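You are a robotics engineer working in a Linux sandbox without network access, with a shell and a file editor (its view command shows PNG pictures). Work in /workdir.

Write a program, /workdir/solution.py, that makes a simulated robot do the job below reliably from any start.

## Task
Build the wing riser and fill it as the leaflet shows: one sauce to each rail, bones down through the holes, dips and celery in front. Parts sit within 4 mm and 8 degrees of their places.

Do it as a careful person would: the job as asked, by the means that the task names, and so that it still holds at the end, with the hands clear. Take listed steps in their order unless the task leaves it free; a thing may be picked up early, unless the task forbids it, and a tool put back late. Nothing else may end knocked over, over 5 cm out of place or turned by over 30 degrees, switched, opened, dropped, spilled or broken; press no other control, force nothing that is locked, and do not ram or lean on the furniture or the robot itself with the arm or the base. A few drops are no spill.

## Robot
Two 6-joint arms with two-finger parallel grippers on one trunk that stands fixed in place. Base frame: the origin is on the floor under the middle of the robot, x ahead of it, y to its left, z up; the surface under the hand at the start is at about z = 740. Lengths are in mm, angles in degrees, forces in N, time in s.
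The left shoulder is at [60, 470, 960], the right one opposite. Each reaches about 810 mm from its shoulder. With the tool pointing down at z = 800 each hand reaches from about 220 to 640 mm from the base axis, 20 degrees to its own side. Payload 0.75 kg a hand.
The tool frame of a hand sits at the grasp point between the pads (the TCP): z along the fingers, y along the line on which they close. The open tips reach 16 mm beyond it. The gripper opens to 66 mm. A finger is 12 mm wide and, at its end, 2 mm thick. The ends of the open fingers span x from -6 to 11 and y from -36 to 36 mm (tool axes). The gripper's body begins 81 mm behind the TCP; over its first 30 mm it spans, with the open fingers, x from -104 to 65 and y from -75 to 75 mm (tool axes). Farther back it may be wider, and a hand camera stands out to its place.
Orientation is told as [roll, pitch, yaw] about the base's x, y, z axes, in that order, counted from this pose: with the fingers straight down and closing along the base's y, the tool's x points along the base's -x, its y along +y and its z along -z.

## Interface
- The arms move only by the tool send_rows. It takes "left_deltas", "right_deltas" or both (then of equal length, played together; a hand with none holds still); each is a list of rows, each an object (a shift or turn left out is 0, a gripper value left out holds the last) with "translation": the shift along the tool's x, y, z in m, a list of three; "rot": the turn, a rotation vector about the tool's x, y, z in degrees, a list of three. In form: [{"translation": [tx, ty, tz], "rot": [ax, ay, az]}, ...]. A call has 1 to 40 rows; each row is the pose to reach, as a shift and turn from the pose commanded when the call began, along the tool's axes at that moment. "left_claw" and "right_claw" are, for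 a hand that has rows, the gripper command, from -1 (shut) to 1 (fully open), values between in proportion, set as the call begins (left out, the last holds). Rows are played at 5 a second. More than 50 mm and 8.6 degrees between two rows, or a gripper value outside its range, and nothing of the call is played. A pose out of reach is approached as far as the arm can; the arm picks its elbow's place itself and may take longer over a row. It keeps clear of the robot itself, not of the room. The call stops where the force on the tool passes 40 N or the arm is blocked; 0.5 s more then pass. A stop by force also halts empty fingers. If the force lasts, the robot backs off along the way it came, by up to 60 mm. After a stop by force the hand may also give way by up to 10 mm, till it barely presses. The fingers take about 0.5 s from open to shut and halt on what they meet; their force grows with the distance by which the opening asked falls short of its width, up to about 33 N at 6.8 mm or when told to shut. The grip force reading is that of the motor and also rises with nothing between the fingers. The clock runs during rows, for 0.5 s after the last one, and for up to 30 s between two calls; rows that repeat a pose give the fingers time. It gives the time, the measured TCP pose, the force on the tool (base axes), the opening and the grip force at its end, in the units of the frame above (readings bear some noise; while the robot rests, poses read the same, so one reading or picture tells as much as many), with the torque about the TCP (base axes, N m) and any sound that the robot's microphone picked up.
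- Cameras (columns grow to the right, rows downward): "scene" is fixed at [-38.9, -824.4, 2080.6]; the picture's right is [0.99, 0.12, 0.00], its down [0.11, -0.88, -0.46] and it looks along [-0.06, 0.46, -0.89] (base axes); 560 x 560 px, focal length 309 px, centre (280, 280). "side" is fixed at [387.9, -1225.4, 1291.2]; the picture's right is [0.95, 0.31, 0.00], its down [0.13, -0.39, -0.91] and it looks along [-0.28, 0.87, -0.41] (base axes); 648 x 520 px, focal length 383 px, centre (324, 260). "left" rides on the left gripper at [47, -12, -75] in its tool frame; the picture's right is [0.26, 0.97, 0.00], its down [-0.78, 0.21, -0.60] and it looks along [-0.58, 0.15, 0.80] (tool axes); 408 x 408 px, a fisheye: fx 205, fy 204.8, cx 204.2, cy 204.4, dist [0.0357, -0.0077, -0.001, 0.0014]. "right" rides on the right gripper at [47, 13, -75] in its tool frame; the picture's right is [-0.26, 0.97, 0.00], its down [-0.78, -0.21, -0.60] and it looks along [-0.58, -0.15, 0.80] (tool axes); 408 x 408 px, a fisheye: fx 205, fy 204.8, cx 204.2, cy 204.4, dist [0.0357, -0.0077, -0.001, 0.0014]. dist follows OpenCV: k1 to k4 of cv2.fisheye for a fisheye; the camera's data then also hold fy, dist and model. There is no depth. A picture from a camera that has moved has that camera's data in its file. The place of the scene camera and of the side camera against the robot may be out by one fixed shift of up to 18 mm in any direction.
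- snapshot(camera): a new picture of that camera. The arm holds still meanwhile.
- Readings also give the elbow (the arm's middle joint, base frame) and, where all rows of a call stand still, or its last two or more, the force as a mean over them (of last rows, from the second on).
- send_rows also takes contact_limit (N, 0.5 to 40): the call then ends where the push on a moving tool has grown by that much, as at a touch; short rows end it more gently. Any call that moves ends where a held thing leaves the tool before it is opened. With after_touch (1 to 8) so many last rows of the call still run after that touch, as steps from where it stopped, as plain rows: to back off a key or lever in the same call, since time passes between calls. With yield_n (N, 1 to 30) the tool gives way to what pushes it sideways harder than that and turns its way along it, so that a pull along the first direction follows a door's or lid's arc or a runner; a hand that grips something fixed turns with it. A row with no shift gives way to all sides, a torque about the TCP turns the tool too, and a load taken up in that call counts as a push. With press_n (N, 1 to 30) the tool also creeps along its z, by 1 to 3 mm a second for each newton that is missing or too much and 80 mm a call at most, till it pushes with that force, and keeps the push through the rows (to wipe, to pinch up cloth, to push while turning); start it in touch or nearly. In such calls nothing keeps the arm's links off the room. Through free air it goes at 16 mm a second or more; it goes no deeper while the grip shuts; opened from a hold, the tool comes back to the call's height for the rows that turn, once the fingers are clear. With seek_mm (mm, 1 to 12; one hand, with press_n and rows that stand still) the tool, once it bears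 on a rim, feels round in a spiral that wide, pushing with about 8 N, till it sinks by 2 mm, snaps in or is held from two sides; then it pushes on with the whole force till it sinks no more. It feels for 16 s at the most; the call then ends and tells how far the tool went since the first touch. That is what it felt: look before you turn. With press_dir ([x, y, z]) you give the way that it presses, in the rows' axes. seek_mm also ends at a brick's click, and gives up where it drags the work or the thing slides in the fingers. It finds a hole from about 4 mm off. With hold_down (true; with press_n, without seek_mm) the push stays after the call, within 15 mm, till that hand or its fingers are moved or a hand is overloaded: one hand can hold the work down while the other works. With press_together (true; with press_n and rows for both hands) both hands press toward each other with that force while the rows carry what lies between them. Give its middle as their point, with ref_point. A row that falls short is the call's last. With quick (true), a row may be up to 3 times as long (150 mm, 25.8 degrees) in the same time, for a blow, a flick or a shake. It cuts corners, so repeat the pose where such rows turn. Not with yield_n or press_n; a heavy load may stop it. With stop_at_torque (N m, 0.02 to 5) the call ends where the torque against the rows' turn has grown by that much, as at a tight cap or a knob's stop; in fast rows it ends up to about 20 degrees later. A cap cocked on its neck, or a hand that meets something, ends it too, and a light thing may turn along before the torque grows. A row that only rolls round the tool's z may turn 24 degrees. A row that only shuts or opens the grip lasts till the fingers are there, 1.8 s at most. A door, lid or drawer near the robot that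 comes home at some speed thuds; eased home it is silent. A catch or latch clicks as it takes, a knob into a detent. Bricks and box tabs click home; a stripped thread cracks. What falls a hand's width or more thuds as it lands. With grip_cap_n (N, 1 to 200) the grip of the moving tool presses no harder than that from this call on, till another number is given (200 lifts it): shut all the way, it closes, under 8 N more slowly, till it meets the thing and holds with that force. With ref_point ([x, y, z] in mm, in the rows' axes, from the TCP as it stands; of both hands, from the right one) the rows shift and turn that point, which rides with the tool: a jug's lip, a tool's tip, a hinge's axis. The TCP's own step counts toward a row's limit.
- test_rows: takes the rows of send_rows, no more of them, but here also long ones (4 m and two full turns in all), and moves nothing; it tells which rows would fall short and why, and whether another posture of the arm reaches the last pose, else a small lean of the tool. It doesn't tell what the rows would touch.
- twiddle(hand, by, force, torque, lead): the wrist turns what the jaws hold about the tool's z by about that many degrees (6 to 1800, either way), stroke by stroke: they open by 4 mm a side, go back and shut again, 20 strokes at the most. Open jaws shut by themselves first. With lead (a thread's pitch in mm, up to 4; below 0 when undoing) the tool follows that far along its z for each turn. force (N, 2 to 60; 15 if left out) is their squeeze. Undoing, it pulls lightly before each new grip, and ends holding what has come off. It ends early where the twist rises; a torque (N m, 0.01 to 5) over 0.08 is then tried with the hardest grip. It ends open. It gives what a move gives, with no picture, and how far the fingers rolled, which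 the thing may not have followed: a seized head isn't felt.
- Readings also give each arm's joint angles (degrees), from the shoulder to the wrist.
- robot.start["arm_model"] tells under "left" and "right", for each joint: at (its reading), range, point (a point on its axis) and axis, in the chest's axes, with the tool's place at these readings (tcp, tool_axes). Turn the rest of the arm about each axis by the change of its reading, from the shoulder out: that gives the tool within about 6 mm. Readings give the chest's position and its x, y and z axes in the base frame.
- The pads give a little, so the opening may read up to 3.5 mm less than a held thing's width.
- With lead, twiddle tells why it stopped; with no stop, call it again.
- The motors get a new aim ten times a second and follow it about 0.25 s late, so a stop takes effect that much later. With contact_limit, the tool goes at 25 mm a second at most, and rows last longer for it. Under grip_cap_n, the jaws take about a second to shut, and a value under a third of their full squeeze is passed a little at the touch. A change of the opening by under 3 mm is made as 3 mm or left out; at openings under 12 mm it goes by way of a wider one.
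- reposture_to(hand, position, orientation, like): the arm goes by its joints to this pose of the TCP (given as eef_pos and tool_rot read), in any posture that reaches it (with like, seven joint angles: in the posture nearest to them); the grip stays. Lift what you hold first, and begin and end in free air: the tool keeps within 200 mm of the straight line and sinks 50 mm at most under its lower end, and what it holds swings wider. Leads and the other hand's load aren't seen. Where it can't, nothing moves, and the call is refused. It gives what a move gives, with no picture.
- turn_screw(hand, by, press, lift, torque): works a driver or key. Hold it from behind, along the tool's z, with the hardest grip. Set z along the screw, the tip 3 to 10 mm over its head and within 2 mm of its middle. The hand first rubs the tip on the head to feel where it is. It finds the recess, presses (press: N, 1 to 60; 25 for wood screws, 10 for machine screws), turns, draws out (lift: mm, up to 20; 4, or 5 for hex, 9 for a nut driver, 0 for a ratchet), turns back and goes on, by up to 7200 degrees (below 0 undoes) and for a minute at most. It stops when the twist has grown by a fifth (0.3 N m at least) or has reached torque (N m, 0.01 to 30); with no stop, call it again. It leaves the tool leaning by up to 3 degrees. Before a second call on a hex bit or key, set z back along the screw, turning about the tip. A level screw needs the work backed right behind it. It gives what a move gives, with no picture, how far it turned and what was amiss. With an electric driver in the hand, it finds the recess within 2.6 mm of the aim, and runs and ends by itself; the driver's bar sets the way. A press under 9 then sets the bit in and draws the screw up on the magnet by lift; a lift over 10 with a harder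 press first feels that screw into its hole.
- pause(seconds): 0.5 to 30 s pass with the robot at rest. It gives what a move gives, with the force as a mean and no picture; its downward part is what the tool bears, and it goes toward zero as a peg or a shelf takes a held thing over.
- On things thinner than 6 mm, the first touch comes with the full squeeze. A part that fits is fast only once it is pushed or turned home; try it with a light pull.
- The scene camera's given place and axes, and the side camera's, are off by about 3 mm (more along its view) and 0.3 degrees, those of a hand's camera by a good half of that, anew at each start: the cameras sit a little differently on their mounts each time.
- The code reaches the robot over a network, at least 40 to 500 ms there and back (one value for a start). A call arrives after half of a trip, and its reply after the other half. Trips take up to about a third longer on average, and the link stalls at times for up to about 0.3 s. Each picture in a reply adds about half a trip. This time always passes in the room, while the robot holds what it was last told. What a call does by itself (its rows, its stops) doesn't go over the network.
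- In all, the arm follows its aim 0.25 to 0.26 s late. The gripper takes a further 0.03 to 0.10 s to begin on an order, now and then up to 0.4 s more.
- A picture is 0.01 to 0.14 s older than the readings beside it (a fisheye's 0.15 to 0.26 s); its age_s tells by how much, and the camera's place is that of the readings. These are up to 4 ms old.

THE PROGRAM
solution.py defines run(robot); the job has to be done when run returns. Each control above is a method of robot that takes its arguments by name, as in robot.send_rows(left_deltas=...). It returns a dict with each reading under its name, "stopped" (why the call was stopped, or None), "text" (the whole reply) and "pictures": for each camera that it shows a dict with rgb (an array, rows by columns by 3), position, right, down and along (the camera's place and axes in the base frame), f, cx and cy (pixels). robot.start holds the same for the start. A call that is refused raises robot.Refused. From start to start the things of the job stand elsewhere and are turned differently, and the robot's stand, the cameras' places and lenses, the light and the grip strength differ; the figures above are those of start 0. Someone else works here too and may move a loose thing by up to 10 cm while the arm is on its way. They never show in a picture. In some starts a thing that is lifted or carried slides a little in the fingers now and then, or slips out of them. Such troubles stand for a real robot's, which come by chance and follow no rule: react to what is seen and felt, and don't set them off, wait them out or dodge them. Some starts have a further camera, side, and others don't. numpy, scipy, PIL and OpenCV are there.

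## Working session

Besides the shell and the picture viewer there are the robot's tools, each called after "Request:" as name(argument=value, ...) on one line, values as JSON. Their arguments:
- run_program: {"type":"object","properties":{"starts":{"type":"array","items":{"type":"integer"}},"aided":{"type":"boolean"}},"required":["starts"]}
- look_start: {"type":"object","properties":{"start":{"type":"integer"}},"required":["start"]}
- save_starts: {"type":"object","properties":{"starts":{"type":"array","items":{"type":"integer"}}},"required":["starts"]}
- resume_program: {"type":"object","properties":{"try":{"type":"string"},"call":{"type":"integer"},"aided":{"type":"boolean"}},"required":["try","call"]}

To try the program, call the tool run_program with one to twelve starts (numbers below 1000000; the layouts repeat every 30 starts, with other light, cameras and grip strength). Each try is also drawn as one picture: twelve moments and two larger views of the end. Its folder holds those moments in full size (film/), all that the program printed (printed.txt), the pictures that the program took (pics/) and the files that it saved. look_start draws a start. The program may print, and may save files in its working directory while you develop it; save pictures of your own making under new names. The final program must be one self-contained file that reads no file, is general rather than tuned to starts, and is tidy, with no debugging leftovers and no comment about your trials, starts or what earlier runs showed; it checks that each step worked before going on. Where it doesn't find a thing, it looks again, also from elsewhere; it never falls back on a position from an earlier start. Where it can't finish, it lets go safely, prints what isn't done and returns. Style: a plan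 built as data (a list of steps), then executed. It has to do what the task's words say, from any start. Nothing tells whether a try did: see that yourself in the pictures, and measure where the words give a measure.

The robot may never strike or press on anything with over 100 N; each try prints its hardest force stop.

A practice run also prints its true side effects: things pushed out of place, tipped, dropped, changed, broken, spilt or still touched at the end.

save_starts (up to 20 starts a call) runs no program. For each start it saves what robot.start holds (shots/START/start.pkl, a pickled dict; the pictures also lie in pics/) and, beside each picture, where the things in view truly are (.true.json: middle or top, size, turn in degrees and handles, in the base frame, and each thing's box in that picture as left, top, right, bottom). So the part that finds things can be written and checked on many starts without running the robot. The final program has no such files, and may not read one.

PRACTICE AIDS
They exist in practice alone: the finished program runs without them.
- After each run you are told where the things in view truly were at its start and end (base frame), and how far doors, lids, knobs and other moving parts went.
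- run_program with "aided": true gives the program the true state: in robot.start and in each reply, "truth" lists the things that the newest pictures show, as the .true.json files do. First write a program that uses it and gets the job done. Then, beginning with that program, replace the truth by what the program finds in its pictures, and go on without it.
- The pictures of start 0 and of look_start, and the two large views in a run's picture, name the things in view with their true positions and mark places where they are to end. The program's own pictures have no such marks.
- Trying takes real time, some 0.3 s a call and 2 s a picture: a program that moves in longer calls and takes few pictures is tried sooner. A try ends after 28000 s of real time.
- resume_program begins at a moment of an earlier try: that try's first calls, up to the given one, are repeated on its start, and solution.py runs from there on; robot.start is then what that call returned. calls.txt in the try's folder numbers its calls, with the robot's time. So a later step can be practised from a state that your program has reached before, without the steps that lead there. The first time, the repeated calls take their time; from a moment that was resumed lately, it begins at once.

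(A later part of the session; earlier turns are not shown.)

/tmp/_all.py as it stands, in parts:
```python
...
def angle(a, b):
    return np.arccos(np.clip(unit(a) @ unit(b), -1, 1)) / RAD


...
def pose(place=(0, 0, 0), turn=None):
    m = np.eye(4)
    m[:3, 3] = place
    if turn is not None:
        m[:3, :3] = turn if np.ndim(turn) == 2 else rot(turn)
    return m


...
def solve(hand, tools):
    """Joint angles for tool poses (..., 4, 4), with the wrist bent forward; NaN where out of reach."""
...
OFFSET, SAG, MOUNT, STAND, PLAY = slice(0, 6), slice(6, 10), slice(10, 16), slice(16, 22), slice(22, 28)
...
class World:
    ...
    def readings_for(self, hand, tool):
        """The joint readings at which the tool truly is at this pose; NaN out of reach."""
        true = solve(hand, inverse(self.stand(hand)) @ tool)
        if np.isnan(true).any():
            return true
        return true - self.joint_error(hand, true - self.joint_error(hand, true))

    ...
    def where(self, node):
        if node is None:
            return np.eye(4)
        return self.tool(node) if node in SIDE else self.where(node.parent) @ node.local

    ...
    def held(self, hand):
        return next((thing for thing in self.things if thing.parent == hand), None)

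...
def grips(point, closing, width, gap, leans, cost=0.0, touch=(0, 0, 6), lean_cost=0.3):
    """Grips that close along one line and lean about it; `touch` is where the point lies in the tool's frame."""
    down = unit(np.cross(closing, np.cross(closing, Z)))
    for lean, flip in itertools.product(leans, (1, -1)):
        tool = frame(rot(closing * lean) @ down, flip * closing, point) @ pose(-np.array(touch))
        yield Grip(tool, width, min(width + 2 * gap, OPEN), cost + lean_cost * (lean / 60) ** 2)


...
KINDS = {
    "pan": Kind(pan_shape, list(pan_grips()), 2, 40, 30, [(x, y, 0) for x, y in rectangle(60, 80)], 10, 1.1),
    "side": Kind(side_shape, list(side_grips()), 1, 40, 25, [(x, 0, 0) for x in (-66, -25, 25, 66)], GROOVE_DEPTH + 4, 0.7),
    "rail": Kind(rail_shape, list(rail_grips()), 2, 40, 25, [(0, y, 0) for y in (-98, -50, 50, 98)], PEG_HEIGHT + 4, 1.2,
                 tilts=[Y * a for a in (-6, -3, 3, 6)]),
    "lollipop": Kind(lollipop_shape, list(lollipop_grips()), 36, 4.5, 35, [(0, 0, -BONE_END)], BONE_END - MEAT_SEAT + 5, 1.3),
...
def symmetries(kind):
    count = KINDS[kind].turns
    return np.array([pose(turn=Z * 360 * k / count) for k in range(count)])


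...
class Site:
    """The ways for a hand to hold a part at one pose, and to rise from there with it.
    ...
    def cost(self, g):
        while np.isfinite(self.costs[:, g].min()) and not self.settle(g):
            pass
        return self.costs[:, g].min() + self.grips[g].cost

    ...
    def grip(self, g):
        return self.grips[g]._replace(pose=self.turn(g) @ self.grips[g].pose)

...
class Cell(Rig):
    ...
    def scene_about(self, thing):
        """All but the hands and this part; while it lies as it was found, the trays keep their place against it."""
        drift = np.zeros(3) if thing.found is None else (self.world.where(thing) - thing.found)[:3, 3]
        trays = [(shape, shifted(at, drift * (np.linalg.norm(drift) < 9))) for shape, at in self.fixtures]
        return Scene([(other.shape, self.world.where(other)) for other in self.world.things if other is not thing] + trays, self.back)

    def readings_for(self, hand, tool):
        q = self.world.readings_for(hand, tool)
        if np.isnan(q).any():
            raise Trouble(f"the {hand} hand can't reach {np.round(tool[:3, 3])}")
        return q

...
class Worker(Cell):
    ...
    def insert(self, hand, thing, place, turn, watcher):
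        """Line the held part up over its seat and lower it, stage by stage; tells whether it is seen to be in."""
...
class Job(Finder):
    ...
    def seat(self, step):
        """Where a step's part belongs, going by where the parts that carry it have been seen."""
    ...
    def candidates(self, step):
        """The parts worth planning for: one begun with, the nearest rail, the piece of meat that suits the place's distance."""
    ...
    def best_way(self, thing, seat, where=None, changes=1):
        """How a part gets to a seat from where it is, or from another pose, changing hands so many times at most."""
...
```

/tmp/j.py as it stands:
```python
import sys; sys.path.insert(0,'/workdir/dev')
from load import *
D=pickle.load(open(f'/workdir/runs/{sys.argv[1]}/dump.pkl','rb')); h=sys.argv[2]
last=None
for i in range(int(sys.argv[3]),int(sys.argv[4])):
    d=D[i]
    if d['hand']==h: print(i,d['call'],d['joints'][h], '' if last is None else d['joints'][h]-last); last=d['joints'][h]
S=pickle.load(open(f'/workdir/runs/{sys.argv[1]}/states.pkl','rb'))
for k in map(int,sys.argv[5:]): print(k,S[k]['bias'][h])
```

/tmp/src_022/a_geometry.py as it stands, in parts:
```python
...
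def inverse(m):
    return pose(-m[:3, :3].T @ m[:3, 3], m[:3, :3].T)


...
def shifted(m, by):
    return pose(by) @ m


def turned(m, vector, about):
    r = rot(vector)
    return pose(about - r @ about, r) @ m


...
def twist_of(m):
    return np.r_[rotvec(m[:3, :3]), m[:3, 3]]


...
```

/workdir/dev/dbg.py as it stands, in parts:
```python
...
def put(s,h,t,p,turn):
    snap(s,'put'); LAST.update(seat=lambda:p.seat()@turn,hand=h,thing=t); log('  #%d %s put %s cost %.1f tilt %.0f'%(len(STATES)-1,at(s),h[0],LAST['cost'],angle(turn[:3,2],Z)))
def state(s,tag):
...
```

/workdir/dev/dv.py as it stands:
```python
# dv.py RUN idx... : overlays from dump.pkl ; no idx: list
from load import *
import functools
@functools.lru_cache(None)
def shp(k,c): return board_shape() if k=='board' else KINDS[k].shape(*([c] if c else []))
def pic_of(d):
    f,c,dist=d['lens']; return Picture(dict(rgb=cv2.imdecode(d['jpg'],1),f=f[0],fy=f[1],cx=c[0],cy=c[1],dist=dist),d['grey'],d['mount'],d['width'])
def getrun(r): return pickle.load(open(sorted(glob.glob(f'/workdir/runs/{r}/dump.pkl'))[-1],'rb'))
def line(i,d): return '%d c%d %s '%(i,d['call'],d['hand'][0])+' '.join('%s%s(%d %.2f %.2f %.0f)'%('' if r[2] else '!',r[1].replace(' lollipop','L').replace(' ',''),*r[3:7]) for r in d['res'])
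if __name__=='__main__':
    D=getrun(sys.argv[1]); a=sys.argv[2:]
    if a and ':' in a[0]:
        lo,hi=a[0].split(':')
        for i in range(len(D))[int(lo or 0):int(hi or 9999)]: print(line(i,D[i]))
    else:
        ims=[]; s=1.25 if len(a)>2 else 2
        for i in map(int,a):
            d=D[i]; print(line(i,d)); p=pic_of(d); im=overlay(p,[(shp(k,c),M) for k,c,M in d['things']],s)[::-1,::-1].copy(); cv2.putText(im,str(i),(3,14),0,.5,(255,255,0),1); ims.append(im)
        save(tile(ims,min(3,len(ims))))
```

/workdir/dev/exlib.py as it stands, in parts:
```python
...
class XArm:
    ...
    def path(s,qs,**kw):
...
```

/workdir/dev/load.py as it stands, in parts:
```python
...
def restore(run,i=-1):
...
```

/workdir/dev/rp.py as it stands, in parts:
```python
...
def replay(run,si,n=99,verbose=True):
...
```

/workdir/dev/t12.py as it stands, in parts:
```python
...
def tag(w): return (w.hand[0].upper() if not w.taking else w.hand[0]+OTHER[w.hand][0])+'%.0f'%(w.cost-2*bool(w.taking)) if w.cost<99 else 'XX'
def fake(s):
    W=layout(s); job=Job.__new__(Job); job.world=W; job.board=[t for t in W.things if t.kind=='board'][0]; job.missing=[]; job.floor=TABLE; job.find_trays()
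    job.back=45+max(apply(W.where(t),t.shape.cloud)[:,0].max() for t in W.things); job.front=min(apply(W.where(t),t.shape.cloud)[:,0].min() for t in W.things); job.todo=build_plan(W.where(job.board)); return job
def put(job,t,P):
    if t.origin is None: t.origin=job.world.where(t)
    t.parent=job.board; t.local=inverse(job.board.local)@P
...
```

```bash
cd /workdir && sed -n '/STEP 5 rail/,$p' runs/022_start119/log.txt | cut -c1-130 | grep -v "over w off\|over off" | head -70; grep -c . runs/022_start119/log.txt; grep -n "board is not" -B8 -A6 runs/022_start119/log.txt runs/022_start115/log.txt | cut -c25-170
```

```text
#16 c336 p117 t549 cpu56 STEP 5 rail None
  c336 p117 t549 pick l cost 5.4 lean 23 at [  2.7 -52.   15. ] w37.3
    c346 p120 t564 took w36.3 f25.7 local [-0.  -0.2 -0.  -0.4  0.  -0.8]
  #17 c348 p121 t566 put l cost 2.9 tilt 6
    c372 p135 t600 DOWN w off [ 4.  -2.  18.6] rot [0.7 1.1 0.2] w36.3 F[ 5. -3.  0.]
    c384 p143 t614 DOWN w off [ 2.  -1.8 18.5] rot [0.5 0.7 0.3] w36.3 F[ 6. -2.  0.]
    c402 p155 t638 DOWN w off [ 3.5  0.4 19.1] rot [0.2 0.9 0.2] w36.3 F[ 3. -1.  1.]
    c432 p175 t676 DOWN w off [ 0.2 -0.2 17.5] rot [ 0.9  0.3 -0.3] w36.3 F[-5.  4. -0.]
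  #18 c433 p175 t679 TROUBLE the rail doesn't go into its place
#19 c444 p177 t704 cpu72 STEP 5 rail None
  #20 c444 p177 t704 put l cost 3.6 tilt 6
  #21 c444 p177 t704 TROUBLE the left hand can't reach [629.  97. 897.]
#22 c452 p179 t721 cpu73 STEP 5 rail None
  #23 c452 p179 t721 put l cost 3.6 tilt 6
  #24 c452 p179 t721 TROUBLE the left hand can't reach [629.  97. 897.]
#25 c460 p181 t738 cpu74 STEP 5 rail None
  #26 c460 p181 t738 put l cost 3.6 tilt 6
  #27 c460 p181 t738 TROUBLE the left hand can't reach [629.  97. 897.]
#28 c468 p183 t757 cpu75 STEP 5 rail None
  #29 c468 p183 t757 put l cost 3.6 tilt 6
  #30 c468 p183 t757 TROUBLE the left hand can't reach [629.  96. 897.]
#31 c476 p185 t776 cpu76 STEP 5 rail None
  #32 c476 p185 t776 put l cost 3.5 tilt 6
    c482 p187 t784 caught up rail
    c482 p187 t784 caught up rail
    c482 p187 t784 hold seen 1 of 2
    c485 p189 t788 hold seen 1 of 2
  #33 c485 p189 t788 TROUBLE the left hand can't reach [628.  98. 892.]
#34 c496 p191 t813 cpu79 STEP 5 rail None
  #35 c496 p191 t813 put l cost 2.3 tilt 3
    c503 p194 t827 DOWN off [-2.8  0.4  6.9] rot [-0.1 -0.5  0.1] w36.3 F[-2.  1.  1.]
    c505 p195 t830 DOWN off [-0.1  0.6  0.8] rot [-0.   0.2  0.2] w36.3 F[-4. -1.  6.]
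    c508 p196 t835 free off [ 0.3  0.1 -0.2] rot [-0.1  3.3  0.2] w46.2 F[ 7. -0. -2.]
  c508 p196 t835 pick l cost 5.4 lean 23 at [  2.7 -52.   15. ] w37.3
    c518 p199 t848 took w36.3 f25.7 local [-0.  -0.1 -0.  -1.1 -0.  -0.7]
  #36 c520 p200 t849 put l cost 2.7 tilt 6
    c535 p208 t872 DOWN w off [ 0.2 -0.9 16.4] rot [ 0.2  0.1 -0.3] w36.3 F[ 1.  0. -1.]
    c544 p214 t883 DOWN w off [ 0.7 -0.3 13.9] rot [ 2.5  0.1 -0. ] w36.3 F[-1. -1.  2.]
    c556 p222 t899 caught up rail
    c556 p222 t899 hold seen 1 of 2
  #37 c556 p222 t899 TROUBLE the left hand can't reach [630.  95. 892.]
#38 c567 p224 t926 cpu91 STEP 5 rail None
  #39 c567 p224 t926 put l cost 2.4 tilt 3
    c576 p228 t945 DOWN off [-2.   1.6  7.7] rot [-0.  -0.2  0.2] w36.3 F[-1. -0.  1.]
    c578 p229 t947 DOWN off [0.2 1.7 0.9] rot [-0.   0.3  0.5] w36.3 F[-5. -1.  6.]
    c581 p230 t953 free off [ 0.3  0.7 -0.3] rot [-0.   3.4  0.4] w46.2 F[ 6.  0. -1.]
  c581 p230 t953 pick l cost 1.8 lean 24 at [  0.  -33.3  12.3] w36.0
    c594 p233 t970 took w35.0 f25.6 local [-0.   0.1  0.   1.4 -0.  -0.4]
    c597 p234 t975 let go at w35.0
137
t-13-    c122 p36 t200 free off [ 0.4 -0.8  0.6] rot [-0.2  0.5  0.1] w19.5 F[ 4. -2. -2.]
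t-14-#4 c122 p36 t200 cpu31 STEP 1 side None
t-15-  c122 p36 t200 pick l cost 2.9 lean 24 at [38.4  0.  87.1] w9.0
t-16-    c132 p39 t216 took w8.2 f26.3 local [-0.  -0.4  0.   0.1  0.  -1.4]
t-17-  #5 c134 p40 t217 over cost 2.7 at [-15.7   0.   63.5]
t-18-    c149 p44 t243 took w8.2 f26.2 local [-0.  -0.2  0.  -0.3  0.  -0.3]
t-19-    c149 p44 t243 let go at w8.2
t-20-  #6 c155 p46 t254 put r cost 0.3 tilt 0
t:21:  #7 c163 p48 t270 TROUBLE the board is not where it was
t-22-#8 c190 p55 t317 cpu39 STEP 1 side None
t-23-  #9 c190 p55 t317 put r cost 0.4 tilt 0
t-24-    c199 p59 t328 hold seen 1 of 2
t-25-    c199 p59 t328 over w off [-0.6  0.  18.8] rot [-0.   0.3  0.1] w8.2 F[-3. -4.  3.]
t-26-    c202 p61 t331 hold seen 1 of 2
t-27-    c202 p61 t331 DOWN w off [1.  0.1 6.4] rot [ 0.5 -0.1 -0.6] w8.2 F[-5. -5.  3.]

t-38-    c234 p72 t321 over w off [ 0.9  1.5 15.4] rot [ 0.4 -0.5  0.1] w8.1 F[-1. -3.  2.]
t-39-    c237 p74 t324 over w off [-0.7 -0.7 15.8] rot [-0.4  0.4  0. ] w8.1 F[-2. -3.  2.]
t-40-    c240 p76 t327 over w off [-1.3 -1.1 15.2] rot [ 0.   0.7 -0.3] w8.1 F[-2. -3.  1.]
t-41-    c243 p78 t331 over w off [ 2.2  1.8 17.4] rot [ 0.2 -0.7  0.1] w8.1 F[-2. -3.  2.]
t-42-    c246 p80 t334 over w off [-1.4 -1.3 15. ] rot [-0.   0.5 -0.1] w8.1 F[-2. -3.  1.]
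t-43-    c249 p82 t337 over w off [-0.5 -0.5 15.1] rot [-0.3  0.2  0.2] w8.1 F[-2. -4.  2.]
t-44-    c252 p84 t340 DOWN w off [-1.2  1.4  9.9] rot [ 0.2 -0.2 -0.4] w8.1 F[-5. -7.  5.]
t-45-    c255 p86 t342 DOWN w off [-0.9  1.8  7.2] rot [-0.1 -1.1 -0.4] w8.1 F[-6. -6.  8.]
t:46:  #14 c258 p88 t345 TROUBLE the board is not where it was
t-47-#15 c282 p94 t383 cpu55 STEP 1 side None
t-48-  #16 c282 p94 t383 put r cost 0.0 tilt 0
t-49-    c291 p98 t392 over w off [-1.4  2.9 19.1] rot [ 0.3 -0.   0.9] w8.1 F[-3. -2.  2.]
t-50-    c294 p100 t395 over w off [-1.6  0.9 15.5] rot [ 0.4  0.2 -0.2] w8.1 F[-3. -3.  2.]
t-51-    c297 p102 t399 over w off [-1.6  1.4 14.9] rot [-0.   0.2  0.1] w8.1 F[-2. -3.  2.]
t-52-    c300 p104 t402 over w off [ 1.1 -1.1 17. ] rot [-0.7 -0.   0.2] w8.1 F[-3. -4.  2.]
```

```bash
cd /workdir && sed -n '/#17 c348/,/#18/p' runs/022_start119/log.txt | cut -c1-110; python3 /tmp/j.py 022_start119 left 121 177 | cut -c1-120 | tail -16; python3 dev/dv.py 022_start119 173 174 | cut -c1-200
```

```text
  #17 c348 p121 t566 put l cost 2.9 tilt 6
    c357 p125 t581 over w off [ 1.9  1.2 25.6] rot [0.2 0.4 0.1] w36.3 F[ 3. -1.  0.]
    c360 p127 t585 over w off [-2.4  0.9 17.4] rot [ 0.3 -0.4 -0.3] w36.3 F[-3.  2. -1.]
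    c363 p129 t589 over w off [ 1.8 -0.5 30.9] rot [ 0.3  0.5 -0.3] w36.3 F[-3.  2.  0.]
    c366 p131 t593 over w off [ 1.6 -1.6 27.2] rot [ 0.3  0.4 -0.1] w36.3 F[-2.  2.  0.]
    c369 p133 t597 over w off [ 1.3 -0.2 18.8] rot [0.2 0.3 0.1] w36.3 F[-1.  1. -2.]
    c372 p135 t600 DOWN w off [ 4.  -2.  18.6] rot [0.7 1.1 0.2] w36.3 F[ 5. -3.  0.]
    c378 p139 t607 over w off [ 2.4 -1.8 26.9] rot [ 0.4  0.6 -0.1] w36.3 F[ 4. -2.  0.]
    c381 p141 t611 over w off [-0.3  0.2 17.6] rot [-0.1  0.3 -0.2] w36.3 F[ 4. -2. -1.]
    c384 p143 t614 DOWN w off [ 2.  -1.8 18.5] rot [0.5 0.7 0.3] w36.3 F[ 6. -2.  0.]
    c390 p147 t622 over w off [ 0.9 -2.2 28.5] rot [ 0.4  0.4 -0.1] w36.3 F[ 5. -3. -1.]
    c393 p149 t626 over w off [-0.6 -1.7 20.1] rot [ 0.1  0.1 -0.2] w36.3 F[ 7. -4. -1.]
    c396 p151 t630 over w off [-1.5  0.7 16.9] rot [ 0.1 -0.2 -0.3] w36.3 F[-1. -1. -2.]
    c399 p153 t634 over w off [ 0.3  0.1 23.4] rot [ 0.2 -0.2  0.2] w36.3 F[ 1.  0. -0.]
    c402 p155 t638 DOWN w off [ 3.5  0.4 19.1] rot [0.2 0.9 0.2] w36.3 F[ 3. -1.  1.]
    c408 p159 t645 over w off [ 1.3 -1.2 27.1] rot [0.1 0.5 0.3] w36.3 F[ 4. -2. -0.]
    c411 p161 t649 over w off [ 1.1  0.5 18.3] rot [0.6 0.2 0.3] w36.3 F[ 5. -3.  0.]
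    c414 p163 t653 over w off [-2.3 -0.4 23. ] rot [-0.1 -0.5 -0.2] w36.3 F[-5.  3.  0.]
    c417 p165 t657 over w off [ 0.9  4.  18.6] rot [ 0.2  0.2 -0.1] w36.3 F[ 2. -1.  0.]
    c420 p167 t660 over w off [-2.8 -0.9 12.7] rot [-0.6 -0.5 -0.8] w36.3 F[-2.  2. -0.]
    c423 p169 t664 over w off [-2.4  1.1 14.3] rot [-0.7 -0.4 -0.7] w36.3 F[-3.  3. -0.]
    c426 p171 t668 over w off [ 1.3 -0.6 19.7] rot [ 0.6 -0.2  0.3] w36.3 F[ 5. -2. -0.]
    c429 p173 t673 over w off [-0.7 -1.8 22. ] rot [ 1.1 -0.1 -0.3] w36.3 F[ 4. -3. -0.]
    c432 p175 t676 DOWN w off [ 0.2 -0.2 17.5] rot [ 0.9  0.3 -0.3] w36.3 F[-5.  4. -0.]
  #18 c433 p175 t679 TROUBLE the rail doesn't go into its place
145 389 [ 30.72  61.18  25.9    5.27  67.4  119.41] [-0.    0.37 -2.04  0.19  0.14  0.09]
147 392 [ 30.8   60.5   28.7    5.12  65.66 119.45] [ 0.08 -0.68  2.8  -0.15 -1.74  0.03]
149 395 [ 30.73  60.47  29.23   4.89  65.68 119.57] [-0.07 -0.04  0.53 -0.23  0.03  0.13]
151 398 [ 30.7   61.38  26.36   4.86  67.37 120.17] [-0.03  0.91 -2.87 -0.03  1.69  0.6 ]
153 401 [ 30.66  60.34  29.55   4.44  64.22 119.88] [-0.04 -1.04  3.19 -0.42 -3.15 -0.29]
155 404 [ 30.69  61.88  24.65   4.78  69.09 120.5 ] [ 0.03  1.53 -4.9   0.34  4.87  0.62]
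157 407 [ 30.86  61.3   25.9    4.44  67.38 120.52] [ 0.17 -0.57  1.25 -0.35 -1.71  0.03]
159 410 [ 30.62  60.7   28.86   4.9   65.34 120.07] [-0.24 -0.61  2.96  0.46 -2.04 -0.45]
161 413 [ 30.93  61.73  25.54   4.23  68.33 120.42] [ 0.31  1.03 -3.32 -0.66  2.98  0.35]
163 416 [ 30.69  60.82  28.44   4.26  65.83 120.21] [-0.24 -0.92  2.9   0.03 -2.5  -0.21]
165 419 [ 31.16  62.27  26.31   3.84  67.35 120.74] [ 0.47  1.45 -2.13 -0.42  1.52  0.53]
167 422 [ 31.06  61.53  27.51   3.71  66.8  120.94] [-0.1  -0.74  1.2  -0.13 -0.55  0.21]
169 425 [ 30.89  61.48  27.12   4.38  66.3  121.71] [-0.17 -0.05 -0.39  0.67 -0.5   0.77]
171 428 [ 31.21  61.54  26.54   3.69  67.02 122.02] [ 0.32  0.06 -0.58 -0.7   0.72  0.3 ]
173 431 [ 31.24  61.59  27.22   2.95  66.33 122.19] [ 0.03  0.05  0.69 -0.74 -0.7   0.17]
175 440 [ 31.07  61.97  19.74   3.66  71.76 122.42] [-0.17  0.39 -7.48  0.71  5.43  0.23]
173 c431 l rail(77 1.00 1.00 0) !side(10 0.80 1.00 2) !side(10 1.00 1.00 5) !side(0 0.00 0.00 0) !side(0 0.00 0.00 0) rail(128 0.92 1.00 0) board(59 0.69 0.93 2) rail(70 0.80 1.00 0) pan(22 0.95 1.00 
174 c432 r board(36 0.81 0.83 0) side(23 1.00 0.97 0) side(20 1.00 0.98 1) rail(115 0.90 0.98 1) rail(140 0.89 1.00 3) rail(154 0.97 1.00 0) pan(18 0.94 1.00 0) !yellowL(0 0.00 0.00 0)
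```

View /tmp/v.png

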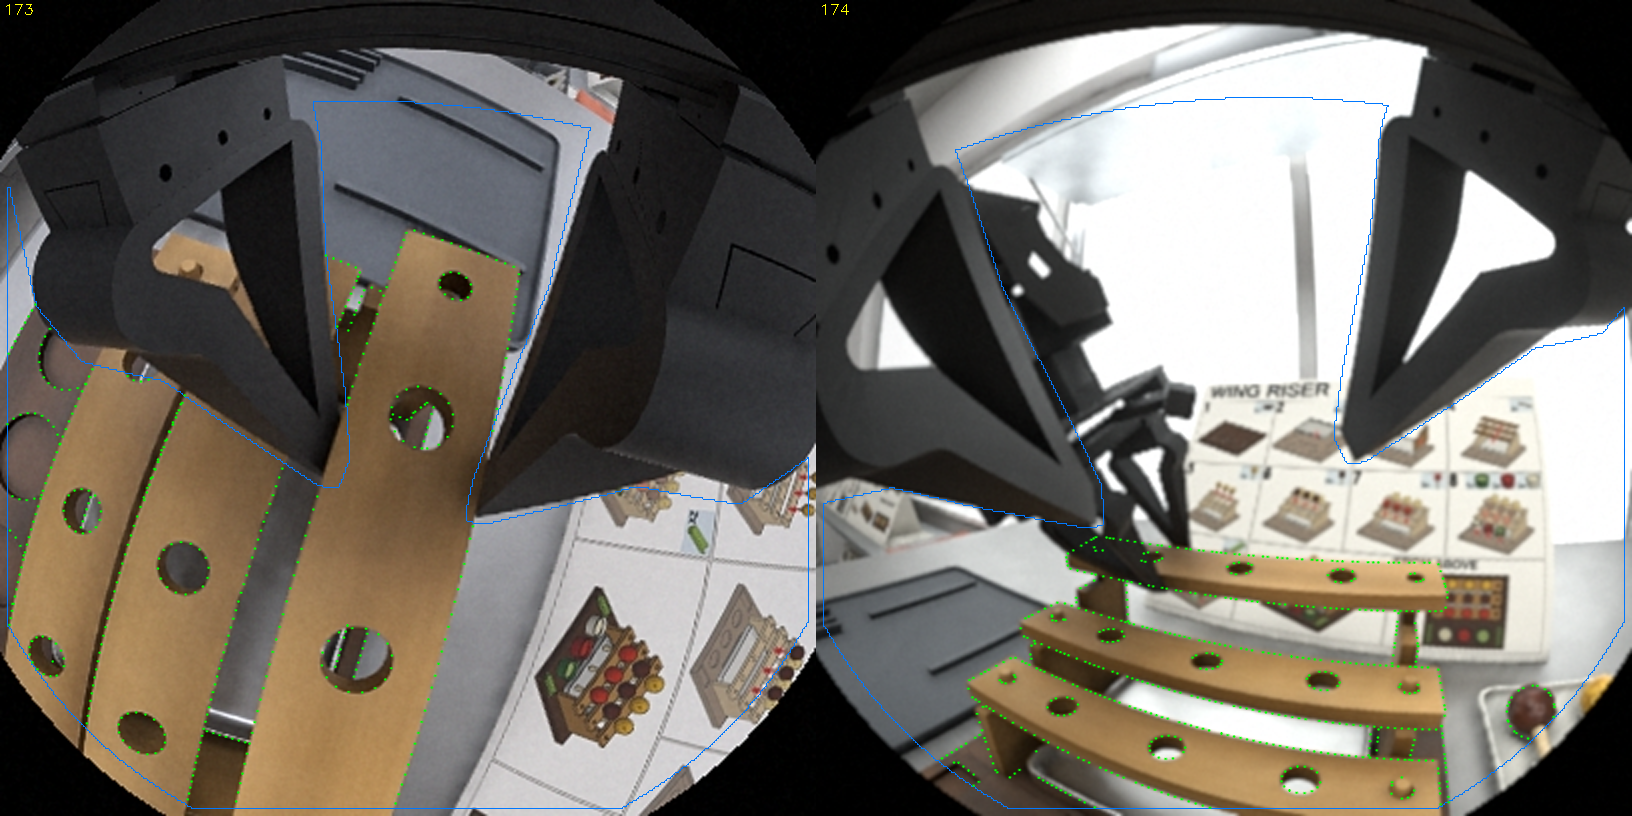

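```bash
cd /workdir/dev && cat > /tmp/r2.py <<'E'
import sys; sys.path.insert(0,'/workdir/dev')
from rp import *
_ch=Job.check_hold
def ch(s,h,*a,**k):
    W=s.world; print('   reached',W.joints[h]); r=_ch(s,h,*a,**k); t=W.held(h); step=s.todo[0]; seat=s.seat(step)
    turn=min([m@turned(np.eye(4),x,t.shape.middle) for m in symmetries('rail') for x in KINDS['rail'].tilts],key=lambda T:np.linalg.norm(twist_of(inverse(seat@T)@W.where(t))[:3]))
    print('goal 19',W.readings_for(h,shifted(seat@turn,Z*19.4)@inverse(t.local)),' 9',W.readings_for(h,shifted(seat@turn,Z*9.4)@inverse(t.local))[1:3],'29',W.readings_for(h,shifted(seat@turn,Z*29.4)@inverse(t.local))[1:3],end=''); return r
Job.check_hold=ch
replay('022_start119',17,16,False)
S=pickle.load(open('/workdir/runs/022_start119/states.pkl','rb'))
for k in (17,18): print(S[k]['bias']['left'],S[k]['errors']['left'][:10],S[k]['command']['left'],S[k]['joints']['left'])
E
python3 /tmp/r2.py; grep -n "UPPER_ARM\b.*=\|BEND.*=" ../src/a_geometry.py; sed -n '/^def solve/,$p' ../src/a_geometry.py
```

```text
   reached [ 30.63  60.99  24.92   6.31  69.48 117.58]
goal 19 [ 30.39  60.72  28.19   6.02  66.12 118.15]  9 [60.67 30.21] 29 [61.05 25.63]   reached [ 30.21  60.15  28.35   6.08  66.17 118.13]
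goal 19 [ 30.4   60.47  28.73   6.05  65.92 118.22]  9 [60.44 30.7 ] 29 [60.76 26.25]   reached [ 30.48  60.06  29.84   5.84  65.64 118.13]
goal 19 [ 30.62  61.02  27.57   5.18  66.71 118.77]  9 [60.92 29.67] 29 [61.42 24.87]   reached [ 30.51  61.34  24.95   5.29  68.23 118.55]
goal 19 [ 30.61  60.93  27.72   5.22  66.45 118.83]  9 [60.85 29.81] 29 [61.32 25.06]   reached [ 30.64  61.61  25.12   5.21  67.85 118.84]
goal 19 [ 30.63  60.86  27.88   5.16  66.33 118.87]  9 [60.78 29.95] 29 [61.22 25.25]   reached [ 30.62  60.76  28.41   5.14  65.6  118.97]
goal 19 [ 30.64  60.75  28.21   5.18  66.15 118.9 ]  9 [60.69 30.24] 29 [61.08 25.63]   reached [ 30.61  60.18  29.97   5.2   63.55 118.85]
goal 19 [ 30.6   60.31  29.02   5.25  65.71 118.81]  9 [60.29 30.96] 29 [60.57 26.59]   reached [ 30.69  61.23  26.01   4.97  67.85 118.98]
goal 19 [ 30.6   60.74  28.18   5.26  66.14 119.  ]  9 [60.68 30.21] 29 [61.07 25.6 ]   reached [ 30.64  61.28  25.98   5.12  67.08 119.05]
goal 19 [ 30.62  60.67  28.35   5.18  66.03 118.98]  9 [60.61 30.37] 29 [60.99 25.8 ]   reached [ 30.64  60.36  29.31   5.08  65.37 118.91]
goal 19 [ 30.62  60.89  27.9    5.17  66.41 119.16]  9 [60.81 29.96] 29 [61.25 25.26]   reached [ 30.71  60.08  30.1    5.04  63.95 119.52]
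goal 19 [ 30.6   60.51  28.67   5.23  65.86 119.08]  9 [60.48 30.65] 29 [60.8  26.19]   reached [ 30.72  60.81  27.94   5.09  67.26 119.32]
goal 19 [ 30.65  60.95  27.85   5.1   66.3  119.38]  9 [60.87 29.91] 29 [61.31 25.21]   reached [ 30.72  61.18  25.9    5.27  67.4  119.41]
goal 19 [ 30.63  60.74  28.27   5.23  66.01 119.25]  9 [60.68 30.29] 29 [61.07 25.71]   reached [ 30.8   60.5   28.7    5.12  65.66 119.45]
goal 19 [ 30.66  60.36  29.04   5.13  65.59 119.39]  9 [60.35 30.98] 29 [60.62 26.62]   reached [ 30.73  60.47  29.23   4.89  65.68 119.57]
goal 19 [ 30.8   61.02  27.68   4.57  66.51 119.97]  9 [60.93 29.77] 29 [61.41 25.01]   reached [ 30.7   61.38  26.36   4.86  67.37 120.17]
goal 19 [ 30.79  60.98  27.87   4.64  66.17 119.83]  9 [60.91 29.93] 29 [61.34 25.25][[-0.09 -0.09 -0.41 -0.19  0.1  -0.11]
 [-0.01  0.1   0.12 -0.02  0.08  0.49]] [ 1.59  0.06 -0.37 -1.07 -1.88 -0.55  0.16 -0.17 -0.04 -0.04] [-1.06 58.57 44.04 22.2  64.19 79.03] [-1.25 60.78 44.93 22.05 63.95 78.79]
[[ 0.01 -0.63 -0.16 -0.07  0.1  -0.07]
 [ 0.08 -0.15  0.22 -0.12 -0.17  0.42]] [ 1.6   0.12 -0.22 -1.03 -1.83 -0.54  0.16 -0.4  -0.05 -0.03] [ 30.97  61.52  22.68   3.73  69.5  122.46] [ 31.24  62.62  24.     3.33  69.62 122.27]
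114:UPPER_ARM, UPPER_ARM_BEND, FOREARM, HAND = 305.85, 11.23, 300.0, 199.75
def solve(hand, tools):
    """Joint angles for tool poses (..., 4, 4), with the wrist bent forward; NaN where out of reach."""
    s = SIDE[hand]
    w = tools[..., :3, 3] - tools[..., :3, 2] * HAND - shoulder(hand)
    d = np.linalg.norm(w, axis=-1)
    waist = np.arctan2(w[..., 1], w[..., 0])
    with np.errstate(invalid="ignore"):
        line = np.arccos(w[..., 2] / d)
        upper = line - np.arccos((UPPER_ARM ** 2 + d * d - FOREARM ** 2) / (2 * UPPER_ARM * d))
        fore = line + np.arccos((FOREARM ** 2 + d * d - UPPER_ARM ** 2) / (2 * FOREARM * d))
    cw, sw, cf, sf = np.cos(waist), np.sin(waist), np.cos(fore), np.sin(fore)
    to_forearm = np.stack([np.stack([cf * cw, cf * sw, -sf], -1), np.stack([-sw, cw, 0 * sw], -1),
                           np.stack([sf * cw, sf * sw, cf], -1)], -2)
    m = to_forearm @ tools[..., :3, :3]
    upper = upper - UPPER_ARM_BEND * RAD
    return np.stack([s * waist, upper, fore - upper, s * np.arctan2(m[..., 1, 2], m[..., 0, 2]),
                     np.arccos(np.clip(m[..., 2, 2], -1, 1)), s * np.arctan2(m[..., 2, 1], -m[..., 2, 0])], -1) / RAD
```

```bash
cd /workdir/dev && for s in 102 103 115 90 113; do grep -A8 "STEP 5 rail" ../runs/022_start$s/log.txt | grep "pick\|put" | cut -c1-100; done; cat > /tmp/r3.py <<'E'
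import sys; sys.path.insert(0,'/workdir/dev')
from t12 import *
for s in map(int,sys.argv[1:]):
    job=fake(s); W=job.world
    for i in range(6):
        step=job.todo[0]; seat=job.seat(step); t=job.candidates(step)[0]
        if i==5:
            w=job.best_way(t,seat); print(s,'seat',seat[:3,3].round(),'rail',W.where(t)[:3,3].round(),tag(w),'slant %.0f'%(90-angle(w.grip.pose[:3,1],Z)),w.grip.pose[:3,3].round(),end=' ')
            if w.turn is not None: print('tilt %.0f'%angle(w.turn[:3,2],Z),solve(w.hand,shifted(seat@w.turn@(w.grip.pose),Z*19)).round(),solve(w.hand,W.where(t)@w.grip.pose).round(),end='')
            print()
            scene=job.scene_about(t)
            for h in SIDE:
                S=Site(W,h,t,seat,19.4,scene,KINDS['rail'].tilts); c=np.array([S.cost(g) for g in range(len(S.grips))]); g=c.argmin()
                if np.isfinite(c[g]): print('    ',h,'n',np.isfinite(c).sum(),'best %.1f'%c[g],S.grips[g].pose[:3,3].round(),S.grips[g].pose[:3,2].round(2),solve(h,shifted(seat@S.grip(g).pose,Z*19)).round())
        put(job,t,seat); t.step=step; job.todo.pop(0)
E
python3 /tmp/r3.py 12 13 15 16 17 25 29
```

```text
  c320 p122 t394 pick l cost 4.4 lean 33 at [  2.2 -54.   13.3] w37.3
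  #14 c334 p126 t408 put l cost 1.5 tilt 3
  c325 p124 t530 pick l cost 3.3 lean 38 at [-2.  54.9 12.4] w37.3
  #14 c341 p128 t553 put l cost 0.4 tilt 0
  c497 p202 t653 pick l cost 2.5 lean 28 at [-2.5 53.1 14.2] w37.3
  #24 c510 p206 t669 put l cost 0.1 tilt 0
  c375 p156 t585 pick l cost 2.2 lean 38 at [  2.  -39.9  12.4] w37.3
  #14 c387 p160 t604 put l cost 0.1 tilt 0
  c304 p106 t431 pick l cost 3.6 lean 30 at [ 0.  19.  11.9] w36.0
  #15 c337 p116 t478 put r cost 0.1 tilt 0
12 seat [644.  54. 850.] rail [684. 364. 752.] L5 slant -15 [-2. 53. 14.] tilt 6 [42. nan nan nan nan nan] [-3. 65. 43. 29. 63. 70.]
     left n 74 best 2.2 [  1. -56.  10.] [-0.17  0.74 -0.65] [21. 64. 32. 47. 62. 87.]
13 seat [604. -19. 850.] rail [682. 315. 752.] L5 slant -15 [-2. 53. 14.] tilt 6 [47. nan nan nan nan nan] [ 2. 62. 49. 28. 57. 76.]
     left n 127 best 1.4 [ 0. 82.  9.] [ 0.   -0.87 -0.5 ] [24. 62. 42. 63. 61. 90.]
     right n 196 best 1.3 [ 1. 26. 10.] [-0.17 -0.74 -0.65] [28. 59. 41. 47. 54. 89.]
15 seat [608. 119. 850.] rail [688. 416. 752.] L2 slant -15 [-3. 35. 16.] tilt 0 [34. nan nan nan nan nan] [-0. 60. 49.  7. 56. 87.]
     left n 515 best 0.2 [ 0. 20. 11.] [ 0.   -0.67 -0.74] [ 20.  57.  42.  42.  69. 100.]
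16 seat [618. 116. 850.] rail [686. 414. 752.] L2 slant -15 [-3. 36. 16.] tilt 0 [35. nan nan nan nan nan] [-2. 61. 48. 15. 58. 78.]
     left n 434 best 0.4 [  0. -36.  10.] [ 0.    0.74 -0.67] [17. 59. 41. 49. 71. 94.]
17 seat [640.  59. 850.] rail [682. 365. 752.] L4 slant -15 [-2. 53. 14.] tilt 3 [41. nan nan nan nan nan] [-3. 62. 49. 29. 59. 71.]
     left n 158 best 1.4 [  1. -41.  10.] [-0.17  0.74 -0.65] [23. 59. 42. 48. 55. 87.]
25 seat [595.  29. 850.] rail [682. 365. 752.] L3 slant -15 [-2. 38. 14.] tilt 0 [44. nan nan nan nan nan] [-1. 62. 49. 29. 58. 72.]
     left n 282 best 0.7 [  0. -51.  10.] [ 0.    0.81 -0.59] [23. 61. 41. 55. 66. 93.]
     right n 121 best 1.4 [ 0. 82.  9.] [ 0.   -0.87 -0.5 ] [25. 62. 42. 63. 61. 90.]
29 seat [633.  57. 850.] rail [682. 365. 752.] L3 slant -15 [-2. 53. 14.] tilt 0 [41. nan nan nan nan nan] [-3. 62. 49. 29. 59. 71.]
     left n 202 best 1.3 [  1. -26.  10.] [-0.17  0.74 -0.65] [24. 59. 42. 47. 53. 89.]
```

```bash
cd /workdir/dev && cat > /tmp/r4.py <<'E'
import sys; sys.path.insert(0,'/workdir/dev')
from t12 import *
for s in map(int,sys.argv[1:]):
  line=[]
  for order in ((0,1,2),(2,1,0),(0,2,1),(2,0,1)):
    job=fake(s); W=job.world; job.todo[3:6]=[job.todo[3+k] for k in order]
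    for i in range(6):
        step=job.todo[0]; seat=job.seat(step); t=job.candidates(step)[0]
        if i>=3:
            w=job.best_way(t,seat); j3=''
            if w.turn is not None and w.cost<99:
                g=min(symmetries('rail')@w.grip.pose,key=lambda g:min(np.abs(g-x.pose).sum() for x in KINDS['rail'].grips))
                j3='%.0f'%np.nanmax([solve(w.hand,shifted(seat@w.turn@m@w.grip.pose,Z*19))[2] for m in symmetries('rail')])
            line.append('%-4s%-3s'%(tag(w),j3))
        put(job,t,seat); t.step=step; job.todo.pop(0)
    line.append('|')
  print('%2d'%s,' '.join(line),flush=True)
E
(python3 /tmp/r4.py 0 1 4 11 12 13 14 15 > /tmp/a.txt 2>&1 & python3 /tmp/r4.py 16 17 18 21 22 23 25 29 > /tmp/b.txt 2>&1; wait); cat /tmp/a.txt /tmp/b.txt
```

```text
 0 L0  44  L0  43  L3  35  | L2  32  L4  38  L3  45  | L0  44  L2  32  L4  38  | L2  32  L0  44  L4  38  |
 1 L0  48  L2  32  L4  40  | lr1     L5  30  L4  45  | L0  48  lr1     L5  30  | lr1     L0  44  L5  30  |
 4 L0  48  L0  38  L5  35  | lr1     L4  41  L3  42  | L0  48  lr1     L4  41  | lr1     L0  45  L4  41  |
11 L0  83  L0  69  L2  54  | L0  49  L3  72  L3  84  | L0  83  L0  49  L3  72  | L0  49  L0  83  L3  72  |
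12 L0  45  L2  41  L5  30  | L5  29  L4  35  L3  42  | L0  45  L5  29  L4  35  | L5  29  L0  43  L4  35  |
13 L0  43  L2  34  L5  30  | L4  42  L5  33  L4  39  | L0  43  L4  42  L5  33  | L4  42  L0  38  L5  33  |
14 L0  46  L0  39  L1  40  | L1  40  L4  45  L4  37  | L0  46  L1  40  L4  45  | L1  40  L0  43  L4  45  |
15 L0  64  L0  49  L2  40  | L0  40  L3  52  L3  69  | L0  64  L1  36  L3  52  | L0  40  L0  64  L3  52  |
16 L0  59  L0  42  L2  40  | L1  36  L3  48  L3  66  | L0  59  L1  34  L3  48  | L1  36  L0  59  L3  48  |
17 L0  46  L1  35  L4  34  | L4  39  L4  40  L3  41  | L0  46  L4  39  L4  40  | L4  39  L0  44  L4  40  |
18 L0  44  L2  26  L4  42  | lr1     L5  33  L4  39  | L0  44  lr1     L5  33  | lr1     L0  38  L5  33  |
21 L0  72  L0  56  L1  44  | L0  49  L3  55  L3  69  | L0  72  L0  49  L3  55  | L0  49  L0  72  L3  55  |
22 L0  43  L3  34  lr3     | lr1     L5  37  L4  37  | L0  43  lr1     L5  37  | lr1     L1  30  L5  37  |
23 L0  43  L3  41  L4  32  | lr1     L5  43  L4  40  | L0  43  lr1     L5  43  | lr1     L1  38  L5  43  |
25 L0  50  L0  45  L3  36  | L1  34  L4  42  L3  45  | L0  50  L2  34  L4  42  | L1  34  L0  50  L4  42  |
29 L0  49  L0  40  L3  30  | L3  30  L4  43  L3  44  | L0  49  L3  30  L4  43  | L3  30  L0  47  L4  43  |
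```

```bash
cd /workdir/dev && cat > /tmp/r5.py <<'E'
import sys; sys.path.insert(0,'/workdir/dev')
from load import *
job=restore(sys.argv[1],int(sys.argv[2])); W=job.world; step=job.todo[0]; seat=job.seat(step); t=job.candidates(step)[0]; scene=job.scene_about(t); K=KINDS['rail']
print(W.where(t)[:3,3],seat[:3,3],W.errors['left'][OFFSET],W.errors['left'][STAND])
A=Site(W,'left',t,W.where(t),25,scene); B=Site(W,'left',t,seat,K.entry,scene,K.tilts); rows=[]
for g,G in enumerate(K.grips):
    if np.isfinite(B.costs[:,g].min()):
        reach=A.costs[:,g].min(); a,b=A.cost(g)-G.cost,B.cost(g)-G.cost
        if np.isfinite(b): 
            T=seat@B.grip(g).pose; rows.append((b+G.cost,'own %.1f src reach %.1f all %.1f dst %.1f'%(G.cost,reach,a,b),(T[:3,3]-seat[:3,3]).round(),T[:3,2].round(2),'cam',T[2,0].round(1),W.readings_for('left',shifted(T,Z*19)).round()[1:3],W.readings_for('left',W.where(t)@A.grip(g).pose).round()[1:5],a))
rows.sort(key=lambda r:r[0])
for r in [r for r in rows if np.isfinite(r[-1])][:6]+[r for r in rows if not np.isfinite(r[-1])][:40:2]: print(*r[1:-1])
E
python3 /tmp/r5.py 022_start119 16
```

```text
[688.11 354.48 751.96] [631.57  45.82 848.63] [ 1.58  0.08 -0.4  -1.07 -1.88 -0.59] [-0.03 -0.05 -0.02 -1.38  2.75 -1.92]
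own 1.2 src reach 0.3 all 1.6 dst 2.6 [-3. 38. 14.] [ 0.33 -0.41 -0.85] cam 0.4 [60. 30.] [65. 43. 29. 64.]
own 1.3 src reach 0.1 all 1.3 dst 2.8 [-4. 52. 15.] [ 0.34 -0.31 -0.89] cam 0.3 [61. 28.] [63. 45. 22. 62.]
own 1.3 src reach inf all inf dst 0.2 [-3. 37. 15.] [ 0.17 -0.74 -0.65] cam -0.7 [60. 38.] [80. 20. 52. 81.]
own 1.5 src reach inf all inf dst 0.1 [-2. 56. 11.] [ 0.19 -0.67 -0.72] cam 0.6 [58. 41.] [76. 26. 46. 78.]
own 1.3 src reach inf all inf dst 0.3 [-2. 41. 11.] [ 0.19 -0.67 -0.72] cam 0.6 [61. 36.] [75. 29. 47. 76.]
own 1.5 src reach inf all inf dst 0.1 [-2. 56. 10.] [ 0.17 -0.74 -0.65] cam 0.7 [58. 43.] [nan nan nan nan]
own 1.3 src reach inf all inf dst 0.4 [-3. 35. 16.] [ 0.19 -0.67 -0.72] cam -0.6 [61. 34.] [73. 32. 47. 75.]
own 1.2 src reach inf all inf dst 0.6 [-1. 26. 10.] [ 0.17 -0.74 -0.65] cam 0.7 [63. 34.] [81. 19. 52. 81.]
own 1.2 src reach inf all inf dst 0.8 [-2. 40. 12.] [ 0.21 -0.59 -0.78] cam 0.6 [62. 29.] [70. 36. 41. 71.]
own 1.2 src reach inf all inf dst 1.0 [-2. 26. 11.] [ 0.19 -0.67 -0.72] cam 0.6 [64. 28.] [74. 31. 47. 74.]
own 1.2 src reach inf all inf dst 1.4 [-3. 20. 16.] [ 0.19 -0.67 -0.72] cam -0.6 [65. 26.] [73. 33. 47. 73.]
own 1.2 src reach 0.8 all inf dst 1.6 [-3. 39. 13.] [ 0.27 -0.5  -0.82] cam 0.5 [61. 30.] [67. 40. 36. 67.]
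own 2.7 src reach 0.4 all inf dst 0.2 [-3. 40. 12.] [ 0.29 -0.59 -0.76] cam 0.5 [56. 43.] [65. 48. 46. 62.]
own 2.7 src reach 0.7 all inf dst 0.3 [-4. 20. 16.] [ 0.27 -0.67 -0.69] cam -0.6 [58. 41.] [67. 45. 52. 65.]
own 2.7 src reach 0.1 all inf dst 0.3 [-3. 39. 13.] [ 0.31 -0.5  -0.81] cam 0.5 [57. 38.] [62. 52. 40. 57.]
own 2.7 src reach inf all inf dst 0.3 [-2. 26. 11.] [ 0.27 -0.67 -0.69] cam 0.6 [58. 42.] [68. 44. 51. 66.]
own 2.9 src reach 0.0 all inf dst 0.1 [-4. 48. 16.] [ 0.31 -0.5  -0.81] cam -0.5 [55. 42.] [62. 52. 40. 57.]
own 2.7 src reach 0.0 all inf dst 0.3 [-4. 33. 16.] [ 0.31 -0.5  -0.81] cam -0.5 [58. 36.] [61. 53. 40. 56.]
own 2.7 src reach inf all inf dst 0.3 [-4. 22. 15.] [ 0.24 -0.74 -0.62] cam -0.7 [58. 43.] [71. 39. 56. 71.]
own 1.4 src reach 0.4 all inf dst 1.7 [-3. 53. 14.] [ 0.28 -0.41 -0.87] cam 0.4 [61. 29.] [65. 43. 29. 64.]
own 2.9 src reach 0.0 all inf dst 0.2 [-4. 53. 14.] [ 0.33 -0.41 -0.85] cam 0.4 [57. 38.] [60. 54. 34. 54.]
own 1.2 src reach inf all inf dst 1.9 [-0. 82.  9.] [ 0.03 -0.87 -0.5 ] cam 0.9 [65. 36.] [nan nan nan nan]
```

```bash
cd /workdir/dev && grep "STEP 3" ../runs/022_start119/log.txt; sed -i 's/step=job.todo\[0\]/step=job.todo[int(sys.argv[3])]/; s/\[:40:2\]/[:16:2]/' /tmp/r5.py; python3 /tmp/r5.py 022_start119 $(grep "STEP 3" ../runs/022_start119/log.txt | head -1 | cut -d' ' -f1 | tr -d '#') 2; sed -n '/^FIXTURES/,/^}/p;/def tray_shape/,/return/p;/def rack_shape/,/return/p' ../src/*.py
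```

```text
#12 c259 p85 t424 cpu47 STEP 3 rail None
[576.05 357.26 752.04] [631.98  46.22 849.9 ] [ 1.57  0.11 -0.33 -1.04 -1.91 -0.65] [-0.03 -0.05 -0.02 -1.22  2.82 -1.74]
own 1.5 src reach 0.0 all 2.4 dst 0.0 [-2. 56. 11.] [ 0.2  -0.67 -0.72] cam 0.6 [58. 41.] [49. 84. 56. 60.]
own 1.3 src reach 0.0 all 2.4 dst 0.2 [-2. 41. 11.] [ 0.2  -0.67 -0.72] cam 0.6 [60. 36.] [49. 84. 57. 58.]
own 1.4 src reach 0.0 all 1.2 dst 0.2 [-2. 55. 12.] [ 0.21 -0.59 -0.78] cam 0.6 [59. 37.] [46. 86. 52. 54.]
own 1.2 src reach 0.0 all 1.2 dst 0.7 [-2. 40. 12.] [ 0.21 -0.59 -0.78] cam 0.6 [62. 30.] [46. 87. 53. 53.]
own 1.4 src reach 0.0 all 1.2 dst 0.7 [-3. 54. 13.] [ 0.23 -0.5  -0.84] cam 0.5 [61. 29.] [44. 88. 46. 49.]
own 1.2 src reach 0.0 all 2.4 dst 0.9 [-2. 26. 11.] [ 0.2  -0.67 -0.72] cam 0.6 [64. 29.] [49. 85. 58. 57.]
own 1.3 src reach inf all inf dst 0.1 [-2. 41. 10.] [ 0.18 -0.74 -0.65] cam 0.7 [60. 40.] [52. 82. 61. 64.]
own 1.5 src reach inf all inf dst 0.0 [-2. 56. 10.] [ 0.18 -0.74 -0.65] cam 0.7 [58. 44.] [52. 81. 60. 65.]
own 1.5 src reach 0.0 all inf dst 0.1 [-3. 50. 16.] [ 0.2  -0.67 -0.72] cam -0.6 [58. 40.] [48. 84. 56. 59.]
own 1.2 src reach inf all inf dst 0.5 [-2. 26. 10.] [ 0.18 -0.74 -0.65] cam 0.7 [63. 34.] [51. 82. 62. 63.]
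own 1.2 src reach 0.0 all inf dst 0.6 [-3. 22. 15.] [ 0.18 -0.74 -0.65] cam -0.7 [63. 33.] [50. 83. 62. 62.]
own 1.2 src reach 0.0 all inf dst 1.2 [-3. 20. 16.] [ 0.2  -0.67 -0.72] cam -0.6 [65. 27.] [48. 86. 58. 57.]
own 2.7 src reach 0.0 all inf dst 0.0 [-3. 26. 11.] [ 0.27 -0.67 -0.69] cam 0.6 [58. 42.] [47. 90. 64. 53.]
own 2.7 src reach 0.1 all inf dst 0.1 [-4. 20. 16.] [ 0.27 -0.67 -0.69] cam -0.6 [58. 41.] [46. 90. 65. 53.]
def tray_shape(bearers):
    s = Shape()
    s.solid((-165, -140, 0), (165, 140, TRAY - TABLE))
    for k in (-1, 1):
        s.solid((k * 160, -140, 0), (k * 165, 140, 12))
        s.solid((-165, k * 135, 0), (165, k * 140, 12))
        if bearers:
            s.solid((-4, k * 64, 0), (152, k * 72, 12))
    return s.done()
FIXTURES = {
    "rail": [(tray_shape(bearers=True), pose((-74, 0, 0)))],
    "lollipop": [(tray_shape(bearers=False), pose((-21, -52, 0)))]
    + [(rests_shape(), pose((x, y, TRAY - TABLE))) for x in (-100, 0, 100) for y in (-60, 0, 60)],
}
```

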